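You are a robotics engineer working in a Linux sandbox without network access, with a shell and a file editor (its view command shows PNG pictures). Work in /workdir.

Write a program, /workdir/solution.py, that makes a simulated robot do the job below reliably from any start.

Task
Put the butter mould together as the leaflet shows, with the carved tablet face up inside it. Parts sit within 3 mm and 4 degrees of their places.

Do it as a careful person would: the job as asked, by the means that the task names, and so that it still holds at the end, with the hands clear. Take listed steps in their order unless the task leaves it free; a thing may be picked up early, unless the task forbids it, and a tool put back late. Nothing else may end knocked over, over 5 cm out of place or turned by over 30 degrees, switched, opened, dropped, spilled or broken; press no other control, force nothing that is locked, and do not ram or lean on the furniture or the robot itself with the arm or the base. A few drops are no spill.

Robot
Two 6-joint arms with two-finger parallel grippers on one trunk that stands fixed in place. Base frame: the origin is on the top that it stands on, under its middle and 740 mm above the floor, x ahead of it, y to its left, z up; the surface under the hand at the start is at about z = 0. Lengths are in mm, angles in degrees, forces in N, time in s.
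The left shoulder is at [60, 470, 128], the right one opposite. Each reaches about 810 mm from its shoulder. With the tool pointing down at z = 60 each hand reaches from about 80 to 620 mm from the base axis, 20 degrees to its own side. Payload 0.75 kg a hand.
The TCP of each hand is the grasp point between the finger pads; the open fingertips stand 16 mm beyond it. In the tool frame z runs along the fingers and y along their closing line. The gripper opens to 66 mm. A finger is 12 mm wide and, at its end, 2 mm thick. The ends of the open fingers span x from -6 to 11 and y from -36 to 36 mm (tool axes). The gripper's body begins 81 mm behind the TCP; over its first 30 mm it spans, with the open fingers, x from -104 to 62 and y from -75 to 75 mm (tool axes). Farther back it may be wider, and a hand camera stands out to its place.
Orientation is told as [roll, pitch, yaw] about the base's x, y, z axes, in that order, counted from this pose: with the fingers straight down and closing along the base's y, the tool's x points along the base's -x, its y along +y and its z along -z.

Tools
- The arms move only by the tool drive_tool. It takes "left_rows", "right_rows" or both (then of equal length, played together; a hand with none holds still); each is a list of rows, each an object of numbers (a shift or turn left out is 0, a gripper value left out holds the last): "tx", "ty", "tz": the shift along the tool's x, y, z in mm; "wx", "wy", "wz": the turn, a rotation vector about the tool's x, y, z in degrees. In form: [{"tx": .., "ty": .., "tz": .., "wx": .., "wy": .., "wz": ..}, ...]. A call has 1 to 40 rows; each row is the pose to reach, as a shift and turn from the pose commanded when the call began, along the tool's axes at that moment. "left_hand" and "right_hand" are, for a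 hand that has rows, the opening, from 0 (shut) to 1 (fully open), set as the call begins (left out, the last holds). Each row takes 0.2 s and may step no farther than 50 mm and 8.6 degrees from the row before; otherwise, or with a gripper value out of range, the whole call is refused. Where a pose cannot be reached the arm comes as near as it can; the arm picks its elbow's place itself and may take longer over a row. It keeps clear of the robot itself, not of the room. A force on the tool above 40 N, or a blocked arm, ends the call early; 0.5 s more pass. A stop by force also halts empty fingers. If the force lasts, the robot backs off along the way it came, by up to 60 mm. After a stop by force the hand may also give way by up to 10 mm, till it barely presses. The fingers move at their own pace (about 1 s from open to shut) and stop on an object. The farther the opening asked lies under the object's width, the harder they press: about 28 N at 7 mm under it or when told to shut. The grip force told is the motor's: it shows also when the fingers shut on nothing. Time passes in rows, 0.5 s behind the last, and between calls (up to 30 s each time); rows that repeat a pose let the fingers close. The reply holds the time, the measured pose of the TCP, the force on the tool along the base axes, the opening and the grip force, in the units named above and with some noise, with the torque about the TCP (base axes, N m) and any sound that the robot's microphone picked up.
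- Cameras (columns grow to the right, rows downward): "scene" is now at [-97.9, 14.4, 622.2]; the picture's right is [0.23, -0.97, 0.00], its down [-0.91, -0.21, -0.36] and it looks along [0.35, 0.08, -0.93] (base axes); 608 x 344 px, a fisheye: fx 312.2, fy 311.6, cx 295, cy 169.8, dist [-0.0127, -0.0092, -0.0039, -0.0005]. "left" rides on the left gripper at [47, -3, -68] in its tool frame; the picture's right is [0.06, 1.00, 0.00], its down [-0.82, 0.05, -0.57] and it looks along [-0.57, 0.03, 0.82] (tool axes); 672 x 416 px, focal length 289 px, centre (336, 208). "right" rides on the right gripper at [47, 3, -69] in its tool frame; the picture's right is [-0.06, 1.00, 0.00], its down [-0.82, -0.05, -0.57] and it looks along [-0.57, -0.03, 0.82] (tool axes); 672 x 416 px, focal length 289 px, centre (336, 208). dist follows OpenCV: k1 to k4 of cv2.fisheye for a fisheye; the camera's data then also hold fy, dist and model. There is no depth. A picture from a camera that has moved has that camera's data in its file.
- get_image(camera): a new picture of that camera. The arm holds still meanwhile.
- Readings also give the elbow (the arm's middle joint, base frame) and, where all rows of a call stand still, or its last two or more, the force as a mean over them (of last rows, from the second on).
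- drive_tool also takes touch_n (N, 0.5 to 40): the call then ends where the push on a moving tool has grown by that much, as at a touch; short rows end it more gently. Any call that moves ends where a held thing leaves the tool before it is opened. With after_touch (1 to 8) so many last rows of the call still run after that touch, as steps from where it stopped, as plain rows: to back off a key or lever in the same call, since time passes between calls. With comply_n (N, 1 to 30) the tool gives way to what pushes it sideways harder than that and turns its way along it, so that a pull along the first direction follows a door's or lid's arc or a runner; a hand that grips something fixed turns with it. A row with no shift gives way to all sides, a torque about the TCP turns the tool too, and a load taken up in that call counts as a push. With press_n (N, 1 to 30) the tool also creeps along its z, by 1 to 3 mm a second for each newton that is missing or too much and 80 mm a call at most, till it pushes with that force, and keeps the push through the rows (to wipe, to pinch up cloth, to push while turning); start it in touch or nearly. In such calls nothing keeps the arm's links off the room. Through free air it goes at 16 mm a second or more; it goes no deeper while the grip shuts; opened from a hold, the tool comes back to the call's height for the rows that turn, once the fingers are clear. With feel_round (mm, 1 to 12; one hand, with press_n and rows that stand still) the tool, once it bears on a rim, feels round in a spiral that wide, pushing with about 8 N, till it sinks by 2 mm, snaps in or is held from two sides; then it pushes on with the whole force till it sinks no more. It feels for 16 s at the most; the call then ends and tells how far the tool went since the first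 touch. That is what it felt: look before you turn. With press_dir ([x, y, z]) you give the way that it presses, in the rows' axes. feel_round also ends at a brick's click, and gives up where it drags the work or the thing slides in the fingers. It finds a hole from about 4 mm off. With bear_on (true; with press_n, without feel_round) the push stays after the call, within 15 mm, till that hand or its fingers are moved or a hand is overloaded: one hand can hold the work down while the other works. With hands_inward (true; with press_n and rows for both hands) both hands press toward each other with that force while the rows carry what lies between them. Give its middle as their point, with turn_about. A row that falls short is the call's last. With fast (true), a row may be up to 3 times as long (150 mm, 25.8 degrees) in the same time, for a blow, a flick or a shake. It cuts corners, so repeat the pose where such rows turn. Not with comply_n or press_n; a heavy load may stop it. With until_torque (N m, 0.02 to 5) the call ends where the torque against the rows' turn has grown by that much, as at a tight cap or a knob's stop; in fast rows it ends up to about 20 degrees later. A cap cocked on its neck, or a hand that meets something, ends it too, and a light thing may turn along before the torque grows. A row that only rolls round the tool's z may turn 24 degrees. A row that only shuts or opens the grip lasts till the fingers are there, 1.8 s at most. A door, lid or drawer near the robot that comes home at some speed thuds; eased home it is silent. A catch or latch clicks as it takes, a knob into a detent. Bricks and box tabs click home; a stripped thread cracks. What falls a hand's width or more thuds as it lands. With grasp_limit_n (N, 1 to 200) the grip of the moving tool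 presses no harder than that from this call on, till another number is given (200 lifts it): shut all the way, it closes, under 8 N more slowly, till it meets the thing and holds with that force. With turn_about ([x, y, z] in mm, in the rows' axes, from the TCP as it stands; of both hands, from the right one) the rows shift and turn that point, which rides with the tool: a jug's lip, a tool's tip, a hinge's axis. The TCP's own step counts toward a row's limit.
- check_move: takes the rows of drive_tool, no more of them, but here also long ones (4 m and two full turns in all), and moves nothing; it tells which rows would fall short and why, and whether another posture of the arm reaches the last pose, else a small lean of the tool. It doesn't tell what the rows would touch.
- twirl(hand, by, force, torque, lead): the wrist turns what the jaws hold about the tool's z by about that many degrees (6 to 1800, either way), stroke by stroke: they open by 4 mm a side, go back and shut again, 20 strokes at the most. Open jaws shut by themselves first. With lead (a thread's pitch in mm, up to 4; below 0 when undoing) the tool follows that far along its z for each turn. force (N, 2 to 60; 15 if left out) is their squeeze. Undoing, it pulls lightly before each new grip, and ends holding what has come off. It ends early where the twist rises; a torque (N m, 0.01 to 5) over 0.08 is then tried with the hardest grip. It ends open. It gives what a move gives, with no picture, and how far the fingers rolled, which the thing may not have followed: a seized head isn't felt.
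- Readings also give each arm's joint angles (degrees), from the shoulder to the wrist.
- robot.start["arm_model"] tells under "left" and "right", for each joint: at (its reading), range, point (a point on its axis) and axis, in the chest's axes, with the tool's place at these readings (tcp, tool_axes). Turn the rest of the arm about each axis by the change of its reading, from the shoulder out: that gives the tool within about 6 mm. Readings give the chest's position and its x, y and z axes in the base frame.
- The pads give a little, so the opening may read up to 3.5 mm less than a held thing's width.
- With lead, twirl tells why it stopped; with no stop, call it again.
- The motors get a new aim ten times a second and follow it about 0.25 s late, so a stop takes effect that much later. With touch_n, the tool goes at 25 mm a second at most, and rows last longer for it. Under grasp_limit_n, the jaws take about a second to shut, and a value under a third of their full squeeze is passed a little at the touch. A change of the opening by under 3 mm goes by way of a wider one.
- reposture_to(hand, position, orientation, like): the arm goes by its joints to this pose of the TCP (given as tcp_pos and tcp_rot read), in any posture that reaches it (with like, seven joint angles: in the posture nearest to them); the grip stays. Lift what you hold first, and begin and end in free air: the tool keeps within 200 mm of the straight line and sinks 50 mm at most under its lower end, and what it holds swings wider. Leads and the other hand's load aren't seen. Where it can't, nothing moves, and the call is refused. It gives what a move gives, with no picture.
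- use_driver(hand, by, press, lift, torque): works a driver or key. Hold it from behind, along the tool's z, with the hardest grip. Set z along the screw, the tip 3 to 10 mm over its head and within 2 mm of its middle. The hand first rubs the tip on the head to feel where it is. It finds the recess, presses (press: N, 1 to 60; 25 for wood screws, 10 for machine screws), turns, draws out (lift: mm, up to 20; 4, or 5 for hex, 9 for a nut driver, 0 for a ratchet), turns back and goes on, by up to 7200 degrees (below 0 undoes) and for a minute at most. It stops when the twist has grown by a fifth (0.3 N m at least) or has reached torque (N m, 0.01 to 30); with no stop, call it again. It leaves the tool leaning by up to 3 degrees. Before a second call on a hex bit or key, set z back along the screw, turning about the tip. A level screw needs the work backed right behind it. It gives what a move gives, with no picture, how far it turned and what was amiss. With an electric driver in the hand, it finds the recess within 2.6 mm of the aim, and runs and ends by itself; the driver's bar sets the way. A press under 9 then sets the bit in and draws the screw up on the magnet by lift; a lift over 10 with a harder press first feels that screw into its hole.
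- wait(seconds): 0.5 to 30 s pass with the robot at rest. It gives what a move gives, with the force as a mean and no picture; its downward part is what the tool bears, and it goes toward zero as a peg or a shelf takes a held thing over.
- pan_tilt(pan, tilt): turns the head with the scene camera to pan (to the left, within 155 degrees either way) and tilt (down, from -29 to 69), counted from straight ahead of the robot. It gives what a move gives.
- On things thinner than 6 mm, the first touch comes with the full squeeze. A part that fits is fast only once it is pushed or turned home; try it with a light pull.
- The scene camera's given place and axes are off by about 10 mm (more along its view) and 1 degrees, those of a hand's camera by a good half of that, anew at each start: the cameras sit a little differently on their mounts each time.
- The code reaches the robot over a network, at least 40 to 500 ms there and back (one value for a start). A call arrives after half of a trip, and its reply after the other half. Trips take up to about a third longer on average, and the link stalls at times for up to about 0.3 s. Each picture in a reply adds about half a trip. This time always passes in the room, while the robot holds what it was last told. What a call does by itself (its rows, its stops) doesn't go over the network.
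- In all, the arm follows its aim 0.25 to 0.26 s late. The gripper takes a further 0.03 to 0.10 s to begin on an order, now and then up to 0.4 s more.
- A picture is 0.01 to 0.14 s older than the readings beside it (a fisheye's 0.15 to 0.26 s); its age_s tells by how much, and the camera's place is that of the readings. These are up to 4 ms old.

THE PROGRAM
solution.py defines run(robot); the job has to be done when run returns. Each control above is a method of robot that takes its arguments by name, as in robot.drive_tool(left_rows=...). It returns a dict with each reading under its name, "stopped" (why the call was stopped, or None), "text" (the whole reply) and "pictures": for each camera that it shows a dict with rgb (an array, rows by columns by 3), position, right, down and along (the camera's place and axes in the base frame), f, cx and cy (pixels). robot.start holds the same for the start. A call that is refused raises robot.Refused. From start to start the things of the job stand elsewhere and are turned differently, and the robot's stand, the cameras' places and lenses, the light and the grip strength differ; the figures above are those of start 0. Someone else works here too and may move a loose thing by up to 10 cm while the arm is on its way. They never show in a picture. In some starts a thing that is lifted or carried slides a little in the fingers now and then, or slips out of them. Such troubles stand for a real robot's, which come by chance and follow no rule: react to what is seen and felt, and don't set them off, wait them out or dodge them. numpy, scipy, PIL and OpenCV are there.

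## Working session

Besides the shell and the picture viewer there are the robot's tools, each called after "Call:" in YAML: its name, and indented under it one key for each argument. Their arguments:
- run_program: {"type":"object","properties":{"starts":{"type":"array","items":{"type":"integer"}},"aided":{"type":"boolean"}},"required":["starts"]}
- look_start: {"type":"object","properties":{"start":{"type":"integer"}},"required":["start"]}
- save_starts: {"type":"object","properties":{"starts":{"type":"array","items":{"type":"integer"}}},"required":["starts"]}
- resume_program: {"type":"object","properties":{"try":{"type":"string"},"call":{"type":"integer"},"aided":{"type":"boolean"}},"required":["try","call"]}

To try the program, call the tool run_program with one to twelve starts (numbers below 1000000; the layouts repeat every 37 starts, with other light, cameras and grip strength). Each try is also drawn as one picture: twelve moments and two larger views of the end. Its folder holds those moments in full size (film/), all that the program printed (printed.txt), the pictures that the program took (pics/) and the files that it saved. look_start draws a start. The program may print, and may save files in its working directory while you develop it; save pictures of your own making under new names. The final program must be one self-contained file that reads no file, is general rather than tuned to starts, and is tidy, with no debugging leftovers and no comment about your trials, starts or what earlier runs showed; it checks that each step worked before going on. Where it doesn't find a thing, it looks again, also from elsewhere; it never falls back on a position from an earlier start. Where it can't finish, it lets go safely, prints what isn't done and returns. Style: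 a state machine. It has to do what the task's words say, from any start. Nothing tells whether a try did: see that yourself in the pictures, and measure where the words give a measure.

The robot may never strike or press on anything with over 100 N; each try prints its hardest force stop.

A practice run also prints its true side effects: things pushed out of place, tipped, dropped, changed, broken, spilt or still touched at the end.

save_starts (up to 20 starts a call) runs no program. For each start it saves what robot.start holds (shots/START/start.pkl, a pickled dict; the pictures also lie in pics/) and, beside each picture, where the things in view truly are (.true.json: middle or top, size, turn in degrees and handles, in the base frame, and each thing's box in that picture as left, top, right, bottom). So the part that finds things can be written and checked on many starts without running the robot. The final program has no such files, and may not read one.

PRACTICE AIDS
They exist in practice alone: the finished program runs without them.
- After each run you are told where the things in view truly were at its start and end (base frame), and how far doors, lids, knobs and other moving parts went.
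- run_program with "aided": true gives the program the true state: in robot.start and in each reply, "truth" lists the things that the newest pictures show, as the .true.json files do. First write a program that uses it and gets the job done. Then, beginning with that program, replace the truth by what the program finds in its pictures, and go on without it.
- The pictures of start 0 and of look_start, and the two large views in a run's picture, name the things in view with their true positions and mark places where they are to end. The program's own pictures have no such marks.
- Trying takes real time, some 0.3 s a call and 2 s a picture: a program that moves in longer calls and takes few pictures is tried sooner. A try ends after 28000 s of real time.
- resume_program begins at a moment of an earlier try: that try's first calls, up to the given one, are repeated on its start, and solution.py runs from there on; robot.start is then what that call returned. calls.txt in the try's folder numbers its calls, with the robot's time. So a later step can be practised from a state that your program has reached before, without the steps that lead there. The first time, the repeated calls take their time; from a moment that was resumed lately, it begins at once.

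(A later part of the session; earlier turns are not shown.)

```bash
cd /workdir; ls; ls dev runs; wc -l dev/*.py; cat dev/lib0.py
```

```text
dev
pics
runs
shots
solution.py
start0
dev:
ba.py
ba005left.pkl
ba005right.pkl
geo.py
kin.py
lib0.py
mont.py
reach.py
res005.pkl
t.py

runs:
002_start1
004_start1
005_start1
006_start2
006_start9
007_start1
007_start2
007_start20
007_start9
   43 dev/ba.py
  140 dev/geo.py
   14 dev/kin.py
   89 dev/lib0.py
   14 dev/mont.py
   37 dev/reach.py
   16 dev/t.py
  353 total
import numpy as np, pickle, json, time
from scipy.spatial.transform import Rotation as Rot
np.set_printoptions(linewidth=200,suppress=True,precision=2)
R0=np.diag([-1.,1.,-1.])
def rpy2R(rpy): return Rot.from_euler('xyz',rpy,degrees=True).as_matrix()@R0
def R2rpy(R): return Rot.from_matrix(R@R0.T).as_euler('xyz',degrees=True)
def rv(v): return Rot.from_rotvec(v,degrees=True).as_matrix()
def logR(R): return Rot.from_matrix(R).as_rotvec(degrees=True)
def Rz(a): return rv([0,0,a])
def Ry(a): return rv([0,a,0])
def Rx(a): return rv([a,0,0])
SH={'left':np.array([60,470,128.]),'right':np.array([60,-470,128.])}
L1=np.hypot(59.55,300);A1=np.degrees(np.arctan2(59.55,300));L2=300.;L3=199.75
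def ik(side,p,R):
    w=np.array(p,float)-R[:,2]*L3-SH[side]
    q1=np.degrees(np.arctan2(w[1],w[0]));r=np.hypot(w[0],w[1]);d=np.hypot(r,w[2])
    if d>L1+L2-1: return None,d
    b=np.degrees(np.arccos((d*d-L1*L1-L2*L2)/(2*L1*L2)))
    a=np.degrees(np.arctan2(r,w[2]))-np.degrees(np.arctan2(L2*np.sin(np.radians(b)),L1+L2*np.cos(np.radians(b))))
    q2=a-A1;q3=b+A1
    M=(Rz(q1)@Ry(q2+q3)).T@R
    e=Rot.from_matrix(M).as_euler('ZYZ',degrees=True)
    s=-1 if side=='left' else 1
    return np.array([s*q1,q2,0,q3,s*e[0],e[1],s*e[2]]),d
def fk(side,q):
    s=-1 if side=='left' else 1
    A=Rz(s*q[0])@Ry(q[1]);p=SH[side]+A@[59.55,0,300];A=A@Ry(q[3]);p=p+A@[0,0,300]
    A=A@Rz(s*q[4])@Ry(q[5])@Rz(s*q[6]);return p+A@[0,0,L3],A
CAM={'left':(np.array([47,-3,-68.]),np.array([-.57,.03,.82])),'right':(np.array([47,3,-69.]),np.array([-.57,-.03,.82]))}
LOG=[]
class Arm:
    def __init__(s,robot,side):
        s.robot=robot;s.side=side;s.last=robot.start
        s.p,s.R=s.meas()
    def meas(s,r=None):
        r=r or s.last
        return np.array(r[s.side+'_tcp_pos'],float),rpy2R(r[s.side+'_tcp_rot'])
    def rows(s,p,R,step=30,astep=7,hold=0):
        d=s.R.T@(np.array(p,float)-s.p); w=logR(s.R.T@R)
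        n=int(max(1,np.ceil(np.linalg.norm(d)/step),np.ceil(np.linalg.norm(w)/astep)))
        rows=[dict(zip(('tx','ty','tz','wx','wy','wz'),map(float,np.r_[d,w]*(i+1)/n))) for i in range(n)]
        return rows+[rows[-1]]*hold
    def go(s,p,R,step=30,astep=7,hold=0,hand=None,**kw):
        rows=s.rows(p,R,step,astep,hold)
        a={s.side+'_rows':rows}
        if hand is not None:a[s.side+'_hand']=hand
        r=s.robot.drive_tool(**a,**kw)
        s.last=r;s.p=np.array(p,float);s.R=R
        pm,Rm=s.meas()
        if r['stopped'] or np.linalg.norm(pm-s.p)>20:
            print('RESYNC',r['stopped'],pm,s.p);s.p,s.R=pm,Rm
        return r
    def pic(s,tag=''):
        r=s.robot.get_image(camera=s.side)
        LOG.append(dict(tag=tag,side=s.side,pic=r['pictures'][s.side],read={k:v for k,v in s.last.items() if k not in('pictures','text')},truth=r.get('truth'),cmd=(s.p.copy(),s.R.copy())))
        return r['pictures'][s.side]
def dump():
    pickle.dump(LOG,open('log.pkl','wb'))
def wrap(a): return (a+180)%360-180
def split(R):
    z=R[:,2];ax=np.cross([0,0,-1.],z);n=np.linalg.norm(ax)
    t=ax/n*np.degrees(np.arctan2(n,-z[2])) if n>1e-9 else np.zeros(3)
    M=rv(t).T@R@R0;return t,np.degrees(np.arctan2(M[1,0],M[0,0]))
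def travel(A,p,R,hold=0,hand=None,step=45,**kw):
    p=np.array(p,float);t0,y0=split(A.R);t1,y1=split(R)
    def az(p,R): w=p-R[:,2]*L3-SH[A.side];return np.degrees(np.arctan2(w[1],w[0]))
    a0,a1=az(A.p,A.R),az(p,R);y0=a0+wrap(y0-a0);y1=a1+wrap(y1-a1)
    n=int(max(1,np.ceil(np.linalg.norm(p-A.p)/step),np.ceil((np.linalg.norm(t1-t0)+abs(y1-y0))/8.3)))
    P=[(A.p+(p-A.p)*s,rv(t0+(t1-t0)*s)@Rz(y0+(y1-y0)*s)@R0) for s in np.arange(1,n+1)/n]+[(p,R)]*hold
    k=int(np.ceil(len(P)/np.ceil(len(P)/20)))
    for i in range(0,len(P),k):
        rows=[dict(zip(('tx','ty','tz','wx','wy','wz'),map(float,np.r_[A.R.T@(a-A.p),logR(A.R.T@b)]))) for a,b in P[i:i+k]]
        a={A.side+'_rows':rows}
        if hand is not None:a[A.side+'_hand']=hand
        A.last=A.robot.drive_tool(**a,**kw);A.p,A.R=P[i:i+k][-1]
        pm,Rm=A.meas()
        if A.last['stopped'] or np.linalg.norm(pm-A.p)>25:
            print('RESYNC',A.last['stopped'],pm,A.p);A.p,A.R=pm,Rm;break
    return A.last
def view(target,yaw,pitch,dist,ang=17):
    R=Rz(yaw)@Ry(-pitch)@R0
    d=R@np.array([-np.sin(np.radians(ang)),0,np.cos(np.radians(ang))])
    c=np.array(target,float)-d*dist
    return c-R@np.array([47,0,-69.]),R
def ok(side,p,R):
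    q,d=ik(side,p,R)
    return q is not None and d<595 and abs(q[6])<165 and -100<q[5]<122 and -95<q[1]<66 and q[3]<160 and abs(q[4])<100
def note(A,tag):
    LOG.append(dict(tag=tag,side=A.side,pic=None,read={k:v for k,v in A.last.items() if k not in('pictures','text')},cmd=(A.p.copy(),A.R.copy())))
```

```bash
cd /workdir; cat dev/geo.py; cat dev/mont.py; cat shots/1/pics/000_scene.true.json | head -c 3000
```

```text
exec(open('/workdir/dev/lib0.py').read())
import cv2
from scipy.optimize import least_squares
import sys; sys.path.insert(0,'/workdir/dev')
from mont import montage,save
def T_(R=np.eye(3),p=(0,0,0)):
    T=np.eye(4);T[:3,:3]=R;T[:3,3]=p;return T
inv=np.linalg.inv
def xf(T,P): return P@T[:3,:3].T+T[:3,3]
def exp6(v): return T_(rv(v[3:]),v[:3])
def box(cx,cy,lx,ly,z0,z1): return [[cx-lx/2,cy-ly/2,z0],[cx+lx/2,cy+ly/2,z1]]
class Shape:
    def __init__(s,solids,cuts=(),step=3.,like=None):
        B=np.array(list(solids)+list(cuts),float);ns=len(solids)
        if like is None:
            s.src=[np.unique(B[:,:,a].ravel().round(4),return_index=True)[1] for a in range(3)]
        else: s.src=like.src
        g=[B[:,:,a].ravel()[s.src[a]] for a in range(3)]
        if like is None:
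            C=np.stack(np.meshgrid(*[(x[1:]+x[:-1])/2 for x in g],indexing='ij'),-1)
            ins=((C[...,None,:]>B[:,0])&(C[...,None,:]<B[:,1])).all(-1)
            F=ins[...,:ns].any(-1)&~ins[...,ns:].any(-1)
            s.F=F;Fp=np.pad(F,1);I=[];D=[];K=[]
            for a in range(3):
                b,c=[k for k in range(3) if k!=a]
                G=np.moveaxis(Fp,(a,b,c),(0,1,2))[1:-1]
                n=G[:,:-1,:-1]*1+G[:,1:,:-1]+G[:,:-1,1:]+G[:,1:,1:]
                for i,j,k in np.argwhere(n%2==1):
                    m=max(1,int(round((g[a][i+1]-g[a][i])/step)))
                    for t in (np.arange(m)+.5)/m:
                        v=np.zeros(3);v[a]=i+t;v[b]=j;v[c]=k;I.append(v);D.append(np.eye(3)[a]);K.append(n[i,j,k]==1)
            s.I=np.array(I);s.D=np.array(D);s.convex=np.array(K)
        else: s.I,s.D,s.F,s.convex=like.I,like.D,like.F,like.convex
        s.P=np.stack([np.interp(s.I[:,a],np.arange(len(g[a])),g[a]) for a in range(3)],1)
        if like is None:
            F=s.F.copy();bx=[]
            for i,j,k in np.argwhere(F):
                if not F[i,j,k]: continue
                i2,j2,k2=i+1,j+1,k+1
                while i2<F.shape[0] and s.F[i2,j,k]:i2+=1
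                while j2<F.shape[1] and s.F[i:i2,j2,k].all():j2+=1
                while k2<F.shape[2] and s.F[i:i2,j:j2,k2].all():k2+=1
                F[i:i2,j:j2,k:k2]=False;bx.append([[g[0][i],g[1][j],g[2][k]],[g[0][i2],g[1][j2],g[2][k2]]])
            s.B=np.array(bx)
    def blocks(s,o,P,eps=.4):
        d=P-o;d=np.where(abs(d)<1e-9,1e-9,d)
        t0=(s.B[None,:,0]+.05-o)/d[:,None];t1=(s.B[None,:,1]-.05-o)/d[:,None]
        lo=np.minimum(t0,t1).max(-1);hi=np.maximum(t0,t1).min(-1)
        return ((lo<hi)&(lo<1-eps/np.linalg.norm(d,axis=1)[:,None])&(hi>0)).any(1)
def camT(pic): return T_(np.c_[pic['right'],pic['down'],pic['along']],pic['position'])
def proj(P,f=288.9,cx=336.,cy=208.,k=0.):
    u=P[:,:2]/P[:,2:]
    return u*(1+k*(u*u).sum(1,keepdims=True))*f+[cx,cy]
def m_base(sl=186,sw=16.5,sy=33,sd=10,pl=66,pw=32,pd=8): return [box(0,0,216,124,0,27)],[box(0,sy,sl,sw,27-sd,27),box(0,-sy,sl,sw,27-sd,27),box(0,0,pl,pw,27-pd,27)]
def m_side(nx=72,nw=16,nd=12,gx=54,gw=12,gd=6,g0=0): return [box(0,0,184,14,0,64)],[box(s*nx,0,nw,14,64-nd,64) for s in(1,-1)]+[box(s*gx,7-gd/2,gw,gd,g0,64) for s in(1,-1)]
def m_end(l=61,w=10): return [box(0,0,l,w,0,56)],[]
def m_clamp(l=105,gap=83,h=24): return [box(0,0,14,l,0,46)],[box(0,0,14,gap,0,h)]
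def m_tablet(fl=64,fw=30,fh=8): return [box(0,0,96,50,fh,18),box(0,0,fl,fw,0,fh)],[]
def m_rammer(fl=94,fw=48,fh=12,h=20): return [box(0,0,112,68,fh,h),box(0,0,fl,fw,0,fh)],[]
def m_sh(sl=187,sw=17): return [box(0,0,210,100,0,16)],[box(0,s*28,sl,sw,6,16) for s in(1,-1)]
def m_eh(sl=64,sw=13): return [box(0,0,190,46,0,16)],[box(s*48,0,sl,sw,6,16) for s in(1,-1)]
MOD={'butter mould base':m_base,'grooved side':m_side,'end board':m_end,'wooden clamp':m_clamp,'carved tablet':m_tablet,'butter rammer':m_rammer,'side holder':m_sh,'end holder':m_eh}
def truthT(t): return T_(Rz(t['yaw']),[t['centre'][0],t['centre'][1],t['foot_top_z'][0]])
def visible(items,i,**K):
    sh,T=items[i];P=xf(T,sh.P);ok=P[:,2]>15
    uv=proj(np.where(ok[:,None],P,[0,0,1.]),**K);ok&=(uv[:,0]>2)&(uv[:,0]<670)&(uv[:,1]>2)&(uv[:,1]<414)
    for s2,T2 in items:
        Ti=inv(T2);j=np.flatnonzero(ok)
        if len(j): ok[j[s2.blocks(Ti[:3,3],xf(Ti,P[j]))]]=False
    return ok,uv
def overlay(rgb,items,scale=1,**K):
    im=cv2.resize(rgb,None,fx=scale,fy=scale,interpolation=cv2.INTER_CUBIC)
    for i in range(len(items)):
        ok,uv=visible(items,i,**K)
        for u,v in uv[ok]: cv2.circle(im,(int(round((u*scale-.5)*16)),int(round((v*scale-.5)*16))),10,(0,255,255) if i%2 else (255,0,255),-1,cv2.LINE_AA,4)
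    return im
from scipy.ndimage import map_coordinates
class Img:
    def __init__(s,rgb,mask):
        s.rgb=rgb;s.mask=mask
        a=cv2.GaussianBlur(np.sqrt(rgb.astype(np.float32)+6)*8,(0,0),0.8)
        s.gx=cv2.Sobel(a,-1,1,0,scale=1/8);s.gy=cv2.Sobel(a,-1,0,1,scale=1/8);s._dt=None
    def dt(s):
        if s._dt is None:
            gx=cv2.GaussianBlur(s.gx,(0,0),.7);gy=cv2.GaussianBlur(s.gy,(0,0),.7)
            e=cv2.Canny((gx*20).astype(np.int16),(gy*20).astype(np.int16),30,70,L2gradient=True)>0
            e&=~s.mask
            ang=.5*np.arctan2(2*(gx*gy).sum(-1),(gx*gx-gy*gy).sum(-1))
            D=[]
            for b in range(12):
                m=e&(abs((ang-b*np.pi/12+np.pi/2)%np.pi-np.pi/2)<.26)
                d=np.minimum(cv2.distanceTransform((~m).astype(np.uint8),cv2.DIST_L2,3),10);d[s.mask]=6
                D.append(np.pad(d,1,constant_values=6))
            s._dt=np.array(D)
        return s._dt
    def search(s,uv,n,r):
        t=np.arange(-r-1,r+1.01,.5);tg=n[:,::-1]*[-1,1];g=0
        for o in (-1.5,0,1.5):
            Q=(uv[:,None]-.5+t[None,:,None]*n[:,None]+o*tg[:,None]).astype(np.float32)
            g=g+cv2.remap(s.gx,Q,None,cv2.INTER_LINEAR)*n[:,None,:1]+cv2.remap(s.gy,Q,None,cv2.INTER_LINEAR)*n[:,None,1:]
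        g=np.linalg.norm(g,axis=-1)/3
        pk=(g[:,1:-1]>g[:,:-2])&(g[:,1:-1]>=g[:,2:])&(g[:,1:-1]>1.0)
        sc=np.where(pk,np.minimum(g[:,1:-1],8)**.8*np.exp(-.5*(t[1:-1]/(.6*r))**2),0)
        j=sc.argmax(1)+1;i=np.arange(len(uv));a,b,c=g[i,j-1],g[i,j],g[i,j+1]
        off=t[j]+.25*(a-c)/np.minimum(a-2*b+c,-1e-6)
        return np.where(sc.max(1)>0,off,0),np.where(sc.max(1)>0,b,0)
def points(img,items,use=None,**K):
    out=[]
    for i,(sh,T) in enumerate(items):
        if use is not None and i not in use: continue
        ok,uv=visible(items,i,**K);j=np.flatnonzero(ok)
        j=j[~img.mask[uv[j,1].astype(int),uv[j,0].astype(int)]]
        P=xf(T,sh.P[j]);d=proj(P+.1*sh.D[j]@T[:3,:3].T,**K)-uv[j];l=np.linalg.norm(d,axis=1)
        g=l*10>.3*288.9/np.linalg.norm(P,axis=1)
        out.append((i,j[g],P[g],uv[j][g],(d/l[:,None])[g][:,::-1]*[1,-1]))
    return out
def cat(pts): return [np.concatenate([p[k] for p in pts]) for k in (2,3,4)]
def coarse(img,items,rng=9,top=4):
    P,uv,n=cat(points(img,items));k=np.linspace(0,len(P)-1,min(400,len(P))).astype(int);P,n=P[k],n[k]
    g=np.arange(-rng,rng+.1,1.);W=np.stack(np.meshgrid(g,g,np.arange(-rng-1,rng+1.1,2.),indexing='ij'),-1).reshape(-1,3)
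    Q=np.einsum('kij,nj->kni',rv(W).astype(np.float32),P.astype(np.float32));q=Q[...,:2]/np.maximum(Q[...,2:],1)*288.9+[337,209]
    b=np.round((np.arctan2(n[:,1],n[:,0])[None]+np.radians(W[:,2:]))*12/np.pi).astype(int)%12
    c=img.dt()[b,np.clip(q[...,1],0,417).astype(int),np.clip(q[...,0],0,673).astype(int)].mean(1)
    out=[]
    for _ in range(top):
        i=c.argmin();out.append(T_(rv(W[i])));c[np.linalg.norm((W-W[i])*[1,1,.5],axis=1)<2.5]=99
    return out
def refine(img,items,radii=(10,8,6,4,3,2,2),**K):
    D=np.eye(4)
    for r in radii:
        it=[(s,D@T) for s,T in items];P,uv,n=cat(points(img,it,**K))
        if len(P)<10: return D,0
        off,g=img.search(uv,n,r);w0=np.minimum(g/5,1)
        J=np.stack([((proj(xf(exp6(e*.01),P),**K)-uv)*n).sum(1)*100 for e in np.eye(6)],1)
        x=np.zeros(6)
        for _ in range(6):
            w=w0/(1+((J@x-off)/(r*.25))**2)**1.5
            x=np.linalg.solve(J.T@(J*w[:,None])+np.diag([.02]*3+[.1]*3),J.T@(w*off))
        D=exp6(x)@D
    return D,float((w0*np.exp(-.5*((J@x-off)/.8)**2)).mean())
import sys,pickle,numpy as np,cv2
def montage(ims,cols=2,labels=None,scale=1):
    ims=[cv2.resize(i,None,fx=scale,fy=scale,interpolation=cv2.INTER_CUBIC if scale>1 else cv2.INTER_AREA) if scale!=1 else i.copy() for i in ims]
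    h=max(i.shape[0] for i in ims);w=max(i.shape[1] for i in ims)
    W=np.zeros((h*((len(ims)+cols-1)//cols),w*cols,3),np.uint8)
    for k,i in enumerate(ims):
        i=np.ascontiguousarray(i)
        if labels: cv2.putText(i,str(labels[k]),(4,i.shape[0]-6),0,0.5,(255,255,0),1)
        W[(k//cols)*h:(k//cols)*h+i.shape[0],(k%cols)*w:(k%cols)*w+i.shape[1]]=i
    return W
def save(W,name='pics/a.png'): cv2.imwrite(name,W[...,::-1])
if __name__=='__main__':
    L=pickle.load(open(sys.argv[1]+'/log.pkl','rb'));idx=[int(a) for a in sys.argv[3:]]
    save(montage([L[i]['pic']['rgb'] for i in idx],2,[f"{i} {L[i]['tag']}" for i in idx]),sys.argv[2])
{"time_s": 0.0, "things": [{"name": "butter mould base", "centre": [214.0, 55.0, 14.0], "size": [216.0, 124.0, 27.0], "yaw": -51.0, "tilt": 0, "foot_top_z": [0.0, 27.0], "box": [217, 95, 330, 193]}, {"name": "carved tablet", "centre": [307.0, -358.0, 9.0], "size": [96.0, 50.0, 18.0], "yaw": -112.0, "tilt": 0, "foot_top_z": [0.0, 18.0], "box": [421, 93, 459, 124]}, {"name": "grooved side", "centre": [155.0, 311.0, 38.0], "size": [184.0, 14.0, 64.0], "yaw": -95.0, "tilt": 0, "foot_top_z": [6.0, 70.0], "box": [116, 151, 199, 174]}, {"name": "end board", "centre": [310.0, 417.0, 34.0], "size": [61.0, 10.0, 56.0], "yaw": -79.0, "tilt": 0, "foot_top_z": [6.0, 62.0], "box": [116, 97, 147, 118]}, {"name": "wooden clamp", "centre": [177.0, -126.0, 23.0], "size": [14.0, 105.0, 46.0], "yaw": -88.0, "tilt": 0, "foot_top_z": [0.0, 46.0], "box": [351, 127, 366, 181]}, {"name": "grooved side", "centre": [211.0, 306.0, 38.0], "size": [184.0, 14.0, 64.0], "yaw": -95.0, "tilt": 0, "foot_top_z": [6.0, 70.0], "box": [123, 127, 204, 152]}, {"name": "end board", "centre": [329.0, 323.0, 34.0], "size": [61.0, 10.0, 56.0], "yaw": -79.0, "tilt": 0, "foot_top_z":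 [6.0, 62.0], "box": [150, 88, 181, 109]}, {"name": "wooden clamp", "centre": [269.0, -173.0, 23.0], "size": [14.0, 105.0, 46.0], "yaw": -104.0, "tilt": 0, "foot_top_z": [0.0, 46.0], "box": [366, 94, 383, 141]}, {"name": "butter rammer", "centre": [187.0, -300.0, 32.0], "size": [112.0, 68.0, 64.0], "yaw": -81.0, "tilt": 0, "foot_top_z": [0.0, 64.0], "box": [405, 131, 455, 167]}, {"name": "end holder", "centre": [319.0, 370.0, 8.0], "size": [190.0, 46.0, 16.0], "yaw": -79.0, "tilt": 0, "foot_top_z": [0.0, 16.0], "box": [120, 92, 189, 127]}, {"name": "side holder", "centre": [183.0, 309.0, 8.0], "size": [210.0, 100.0, 16.0], "yaw": -95.0, "tilt": 0, "foot_top_z": [0.0, 16.0], "box": [121, 139, 212, 183]}, {"name": "leaflet", "centre": [523.0, -6.0, 133.0], "size": [420.0, 193.0, 265.0], "yaw": -98.0, "tilt": 0, "foot_top_z": [0.0, 265.0], "box": [200, -47, 408, 81]}]}
```

View /workdir/start0/pics/000_scene.png

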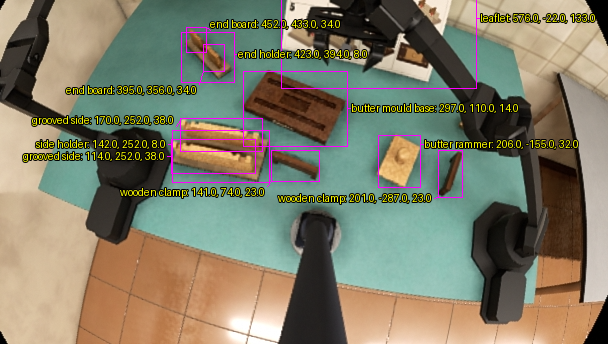

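```bash
cd /workdir; cat solution.py; cat dev/reach.py; python3 - <<'E'
import pickle
L=pickle.load(open('runs/005_start1/log.pkl','rb'))
for i,l in enumerate(L): print(i,l['tag'],l['side'])
L=pickle.load(open('runs/006_start2/log.pkl','rb'))
for i,l in enumerate(L):
    if l['pic'] is not None: print(i,l['tag'],l['side'])
E
```

```text
import numpy as np, pickle, json, time
from scipy.spatial.transform import Rotation as Rot
np.set_printoptions(linewidth=200,suppress=True,precision=2)
R0=np.diag([-1.,1.,-1.])
def rpy2R(rpy): return Rot.from_euler('xyz',rpy,degrees=True).as_matrix()@R0
def R2rpy(R): return Rot.from_matrix(R@R0.T).as_euler('xyz',degrees=True)
def rv(v): return Rot.from_rotvec(v,degrees=True).as_matrix()
def logR(R): return Rot.from_matrix(R).as_rotvec(degrees=True)
def Rz(a): return rv([0,0,a])
def Ry(a): return rv([0,a,0])
def Rx(a): return rv([a,0,0])
SH={'left':np.array([60,470,128.]),'right':np.array([60,-470,128.])}
L1=np.hypot(59.55,300);A1=np.degrees(np.arctan2(59.55,300));L2=300.;L3=199.75
def ik(side,p,R):
    w=np.array(p,float)-R[:,2]*L3-SH[side]
    q1=np.degrees(np.arctan2(w[1],w[0]));r=np.hypot(w[0],w[1]);d=np.hypot(r,w[2])
    if d>L1+L2-1: return None,d
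    b=np.degrees(np.arccos((d*d-L1*L1-L2*L2)/(2*L1*L2)))
    a=np.degrees(np.arctan2(r,w[2]))-np.degrees(np.arctan2(L2*np.sin(np.radians(b)),L1+L2*np.cos(np.radians(b))))
    q2=a-A1;q3=b+A1
    M=(Rz(q1)@Ry(q2+q3)).T@R
    e=Rot.from_matrix(M).as_euler('ZYZ',degrees=True)
    s=-1 if side=='left' else 1
    return np.array([s*q1,q2,0,q3,s*e[0],e[1],s*e[2]]),d
def fk(side,q):
    s=-1 if side=='left' else 1
    A=Rz(s*q[0])@Ry(q[1]);p=SH[side]+A@[59.55,0,300];A=A@Ry(q[3]);p=p+A@[0,0,300]
    A=A@Rz(s*q[4])@Ry(q[5])@Rz(s*q[6]);return p+A@[0,0,L3],A
CAM={'left':(np.array([47,-3,-68.]),np.array([-.57,.03,.82])),'right':(np.array([47,3,-69.]),np.array([-.57,-.03,.82]))}
LOG=[]
class Arm:
    def __init__(s,robot,side):
        s.robot=robot;s.side=side;s.last=robot.start
        s.p,s.R=s.meas()
    def meas(s,r=None):
        r=r or s.last
        return np.array(r[s.side+'_tcp_pos'],float),rpy2R(r[s.side+'_tcp_rot'])
    def rows(s,p,R,step=30,astep=7,hold=0):
        d=s.R.T@(np.array(p,float)-s.p); w=logR(s.R.T@R)
        n=int(max(1,np.ceil(np.linalg.norm(d)/step),np.ceil(np.linalg.norm(w)/astep)))
        rows=[dict(zip(('tx','ty','tz','wx','wy','wz'),map(float,np.r_[d,w]*(i+1)/n))) for i in range(n)]
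        return rows+[rows[-1]]*hold
    def go(s,p,R,step=30,astep=7,hold=0,hand=None,**kw):
        rows=s.rows(p,R,step,astep,hold)
        a={s.side+'_rows':rows}
        if hand is not None:a[s.side+'_hand']=hand
        r=s.robot.drive_tool(**a,**kw)
        s.last=r;s.p=np.array(p,float);s.R=R
        pm,Rm=s.meas()
        if r['stopped'] or np.linalg.norm(pm-s.p)>20:
            print('RESYNC',r['stopped'],pm,s.p);s.p,s.R=pm,Rm
        return r
    def pic(s,tag=''):
        r=s.robot.get_image(camera=s.side)
        LOG.append(dict(tag=tag,side=s.side,pic=r['pictures'][s.side],read={k:v for k,v in s.last.items() if k not in('pictures','text')},truth=r.get('truth'),cmd=(s.p.copy(),s.R.copy())))
        return r['pictures'][s.side]
def dump():
    pickle.dump(LOG,open('log.pkl','wb'))
def wrap(a): return (a+180)%360-180
def split(R):
    z=R[:,2];ax=np.cross([0,0,-1.],z);n=np.linalg.norm(ax)
    t=ax/n*np.degrees(np.arctan2(n,-z[2])) if n>1e-9 else np.zeros(3)
    M=rv(t).T@R@R0;return t,np.degrees(np.arctan2(M[1,0],M[0,0]))
def travel(A,p,R,hold=0,hand=None,step=45,**kw):
    p=np.array(p,float);t0,y0=split(A.R);t1,y1=split(R)
    def az(p,R): w=p-R[:,2]*L3-SH[A.side];return np.degrees(np.arctan2(w[1],w[0]))
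    a0,a1=az(A.p,A.R),az(p,R);y0=a0+wrap(y0-a0);y1=a1+wrap(y1-a1)
    n=int(max(1,np.ceil(np.linalg.norm(p-A.p)/step),np.ceil((np.linalg.norm(t1-t0)+abs(y1-y0))/8.3)))
    P=[(A.p+(p-A.p)*s,rv(t0+(t1-t0)*s)@Rz(y0+(y1-y0)*s)@R0) for s in np.arange(1,n+1)/n]+[(p,R)]*hold
    k=int(np.ceil(len(P)/np.ceil(len(P)/20)))
    for i in range(0,len(P),k):
        rows=[dict(zip(('tx','ty','tz','wx','wy','wz'),map(float,np.r_[A.R.T@(a-A.p),logR(A.R.T@b)]))) for a,b in P[i:i+k]]
        a={A.side+'_rows':rows}
        if hand is not None:a[A.side+'_hand']=hand
        A.last=A.robot.drive_tool(**a,**kw);A.p,A.R=P[i:i+k][-1]
        pm,Rm=A.meas()
        if A.last['stopped'] or np.linalg.norm(pm-A.p)>25:
            print('RESYNC',A.last['stopped'],pm,A.p);A.p,A.R=pm,Rm;break
    return A.last
def view(target,yaw,pitch,dist,ang=17):
    R=Rz(yaw)@Ry(-pitch)@R0
    d=R@np.array([-np.sin(np.radians(ang)),0,np.cos(np.radians(ang))])
    c=np.array(target,float)-d*dist
    return c-R@np.array([47,0,-69.]),R
def ok(side,p,R):
    q,d=ik(side,p,R)
    return q is not None and d<595 and abs(q[6])<165 and -100<q[5]<122 and -95<q[1]<66 and q[3]<160 and abs(q[4])<100
def note(A,tag):
    LOG.append(dict(tag=tag,side=A.side,pic=None,read={k:v for k,v in A.last.items() if k not in('pictures','text')},cmd=(A.p.copy(),A.R.copy())))
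import os
def run(robot):
    mode={'2':0,'9':1,'1':2,'20':3}[os.getcwd().split('start')[-1]] if 'start' in os.getcwd() else int(abs(robot.start['left_tcp_pos'][0]*10))%4
    print('mode',mode,os.getcwd(),os.cpu_count(),os.path.exists('/workdir/dev/lib0.py'))
    AA=[Arm(robot,'left'),Arm(robot,'right')]
    for A in AA:
        p,R=A.meas();r=robot.reposture_to(hand=A.side,position=p.tolist(),orientation=R2rpy(R).tolist());print(r['clock'],r[A.side+'_tcp_pos'],p,r[A.side+'_tcp_rot'],R2rpy(R))
    r=robot.get_image(camera='left');print(r.keys())
    homes=[(np.array([330,470-130,130.]),Rz(20)@R0),(np.array([200,40,130.]),Rz(10)@R0)]
    for A,h in zip(AA,homes): travel(A,h[0],h[1],hold=2,hand=0)
    def send(paths):
        a={}
        for A,P in zip(AA,paths):
            P=[fk(A.side,q) for q in P]
            a[A.side+'_rows']=[dict(zip(('tx','ty','tz','wx','wy','wz'),map(float,np.r_[A.R.T@(p-A.p),logR(A.R.T@R)]))) for p,R in P];A.p,A.R=P[-1]
        r=robot.drive_tool(**a)
        for A in AA:A.last=r
    rng=np.random.default_rng(0)
    D=np.array([.2,.7,0,.55,.35,.45,.3]);B=np.array([0,-.3,0,0,0,0,0])
    edge=[{1:B+D,-1:B-D} for A in AA];bias=[B.copy() for A in AA]
    out=[]
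    for t in range(10):
        v=np.r_[rng.uniform(-3,3,3),rng.uniform(-.7,.7,3)]
        tg=[(h[0]+v[:3],rv(v[3:])@h[1]) for h in homes];qt=[ik(A.side,*g)[0] for A,g in zip(AA,tg)]
        for it in range(5 if mode==0 else 3):
            q=[ik(A.side,*A.meas())[0] for A in AA];qc=[ik(A.side,A.p,A.R)[0] for A in AA]
            if mode==0:
                S=[np.where(abs(a-b)>[.02,.05,9,.05,.12,.12,.2],np.sign(a-b),0) for a,b in zip(qt,q)]
                C=[np.where(s>0,a+e[1],np.where(s<0,a+e[-1],c)) for s,a,e,c in zip(S,qt,edge,qc)]
                send([[c,c] for c in C])
                for A,s,e,c in zip(AA,S,edge,C):
                    d=c-ik(A.side,*A.meas())[0];e[1]=np.where(s>0,d,e[1]);e[-1]=np.where(s<0,d,e[-1])
            else:
                amp={1:[1.8,1.8,-1.6,-1.6,1.4,1.4,-1.2,-1.2,1.05,1.05,-.9,-.9,.7,.7,-.5,-.5,0],2:[2.6,-2.4,2.2,-2,1.8,-1.6,1.4,-1.2,1,-.8,.6,-.4,0],3:[3.5,-3,2.5,-2,1.5,-1,.5,0]}[mode]
                sg=np.array([1,1,0,-1,1,1,1])
                send([[a+b+k*D*sg for k in amp] for a,b in zip(qt,bias)])
                for A,b,a in zip(AA,bias,qt): b+=(a-ik(A.side,*A.meas())[0])*.7
            out.append([np.r_[A.meas()[0]-g[0],logR(A.meas()[1]@g[1].T)] for A,g in zip(AA,tg)])
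    out=np.array(out).reshape(10,-1,2,6)
    for k in range(2):
        print(AA[k].side,'rms by iteration');print(np.sqrt((out[1:,:,k]**2).mean(0)))
    print(edge if mode==0 else bias)
    pickle.dump(out,open('out.pkl','wb'))
    if mode in (2,3):
        A=AA[1];p=np.array([110,-130,0.]) if mode==3 else np.array([380,-230,0.]);p=np.array([130,-100,0.]) if mode==3 else p
        travel(A,p+[0,0,120],R0);travel(A,p+[0,0,32],R0,hold=2)
        for z in list(range(28,-13,-4))+list(range(-8,30,6)):
            r=A.go(p+[0,0,z],R0,hold=1);pm,Rm=A.meas();print(z,pm-p,R2rpy(Rm),r['right_ft_force'],ik('right',A.p,A.R)[0]-ik('right',pm,Rm)[0])
            if r['stopped']:break
        travel(A,p+[0,0,120],R0)
exec(open('/workdir/dev/geo.py').read())
def reach(side,xy,h,dirn,pitch):
    # best wrist distance with lean about closing axis; dirn = in-plane direction (...,2)
    best=1e9
    for pt in ({0,pitch,-pitch}):
        w=xy+dirn*200*np.sin(np.radians(pt))-SH[side][:2]
        best=np.minimum(best,np.hypot(np.linalg.norm(w,axis=-1),h+200*np.cos(np.radians(pt))-128))
    return best
def u(a): return np.stack([np.cos(np.radians(a)),np.sin(np.radians(a))],-1)
def sep(c1,a1,s1,c2,a2,s2):
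    out=-1e9
    for a in (a1,a1+90,a2+0*a1,a2+90+0*a1):
        n=u(a);r=lambda aa,s:abs((u(aa)*n).sum(-1))*s[0]/2+abs((u(aa+90)*n).sum(-1))*s[1]/2
        out=np.maximum(out,abs(((c1-c2)*n).sum(-1))-r(a1,s1)-r(a2,s2))
    return out
LIM=590
for s in range(37):
    tr=json.load(open(f'shots/{s}/pics/000_scene.true.json'))['things'];T={}
    for t in tr: T.setdefault(t['name'],[]).append(t)
    b=T['butter mould base'][0];c0=np.array(b['centre'][:2]);a0=b['yaw']
    G=np.stack(np.meshgrid(np.arange(-200,201,10),np.arange(-300,301,10),np.arange(-90,90,10),indexing='ij'),-1).reshape(-1,3)
    c=c0+G[:,:2];a=a0+G[:,2]
    gap=np.min([sep(c,a,(216,124),np.array(t['centre'][:2]),t['yaw'],t['size']) for t in tr if t is not b]+[sep(c,a,(216,124),np.array(p),0,sz) for p,sz in(((0,0),(100,100)),((40,470),(220,200)),((40,-470),(220,200)))],0)
    z=np.flatnonzero((G==0).all(1))[0]
    o=f'{s:2d} gap {gap[z]:3.0f}'
    for pitch in (0,15,25):
        def arms(t,off,h): return [sd for sd in SH if reach(sd,np.array(t['centre'][:2]),h,u(t['yaw']+off),pitch)<LIM]
        def okk(sd,offs,h,da): return np.max([reach(sd,c+u(a)*x+u(a+90)*y,h,u(a+da),pitch) for x,y in offs],0)<LIM
        boards=okk('left',[(0,33),(0,-33)],100,0)&okk('left',[(54,0),(-54,0)],146,90)
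        def anyarm(t,off,h0,offs,h,da): return np.any([okk(sd,offs,h,da) for sd in arms(t,off,h0)]+[np.zeros(len(c),bool)],0)
        tb=anyarm(T['carved tablet'][0],0,80,[(0,0)],70,0);rm=anyarm(T['butter rammer'][0],0,100,[(0,0)],145,0)|anyarm(T['butter rammer'][0],90,100,[(0,0)],145,90)
        cl=[[anyarm(t,90,90,[(x,0)],136,90) for x in(74,-74)] for t in T['wooden clamp']]
        ncl=np.maximum(cl[0][0]*1+cl[1][1],cl[0][1]*1+cl[1][0]);rel=4-tb-ncl-rm
        okp=boards&(gap>=min(15,gap[z]))&(c[:,0]>120)
        cost=np.where(okp,rel*1000+np.linalg.norm(G[:,:2],axis=1)+abs(G[:,2]),1e9);i=cost.argmin()
        o+=f' | p{pitch}: stay {"ok" if boards[z] else "NO"} rel {rel[z]}; move {G[i] if cost[i]<1e9 else None} rel {rel[i]}'
    print(o)
0 butter mould base -141.0 0 left
1 butter mould base -51.0 0 left
2 butter mould base 39.0 0 left
3 butter mould base 129.0 0 left
4 butter mould base -141.0 0 left
5 butter mould base -51.0 0 left
6 butter mould base 39.0 0 left
7 butter mould base 129.0 0 left
8 side holder -95.0 0 left
9 side holder -95.0 25 left
10 side holder -5.0 0 left
11 side holder -5.0 25 left
12 side holder 85.0 0 left
13 side holder 85.0 25 left
14 side holder 175.0 0 left
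15 side holder 175.0 25 left
16 end holder -169.0 0 left
17 end holder -169.0 25 left
18 end holder -79.0 0 left
19 end holder -79.0 25 left
20 end holder 11.0 0 left
21 end holder 11.0 25 left
22 end holder 101.0 0 left
23 end holder 101.0 25 left
24 wooden clamp -178.0 0 right
25 wooden clamp -178.0 25 right
26 wooden clamp -88.0 0 right
27 wooden clamp -88.0 25 right
28 wooden clamp 2.0 0 right
29 wooden clamp 2.0 25 right
30 wooden clamp 92.0 0 right
31 wooden clamp 92.0 25 right
32 butter rammer -81.0 0 right
33 butter rammer -81.0 25 right
34 butter rammer 9.0 0 right
35 butter rammer 9.0 25 right
36 carved tablet -112.0 0 right
37 carved tablet -112.0 20 right
38 carved tablet -22.0 0 right
39 carved tablet -22.0 20 right
0 fingers 1.00 left
1 fingers 0.60 left
2 fingers 0.21 left
3 fingers 0.00 left
4 fingers 1.00 right
5 fingers 0.60 right
6 fingers 0.21 right
7 fingers 0.00 right
8 low carved tablet right
9 low carved tablet right
10 low wooden clamp right
11 low wooden clamp right
12 low wooden clamp right
13 low wooden clamp right
14 s0 left
23 ax0 left
29 ax0 left
35 ax1 left
41 ax1 left
47 ax2 left
53 ax2 left
59 ax3 left
65 ax3 left
71 ax4 left
77 ax4 left
83 ax5 left
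89 ax5 left
```

```bash
cd /workdir; python3 dev/mont.py runs/005_start1 pics/a.png 0 5 9 11 17 19; python3 dev/mont.py runs/005_start1 pics/b.png 24 27 32 33 35 37;python3 dev/mont.py runs/006_start2 pics/c.png 0 1 2 3 8 10
```

```text
(no output)
```

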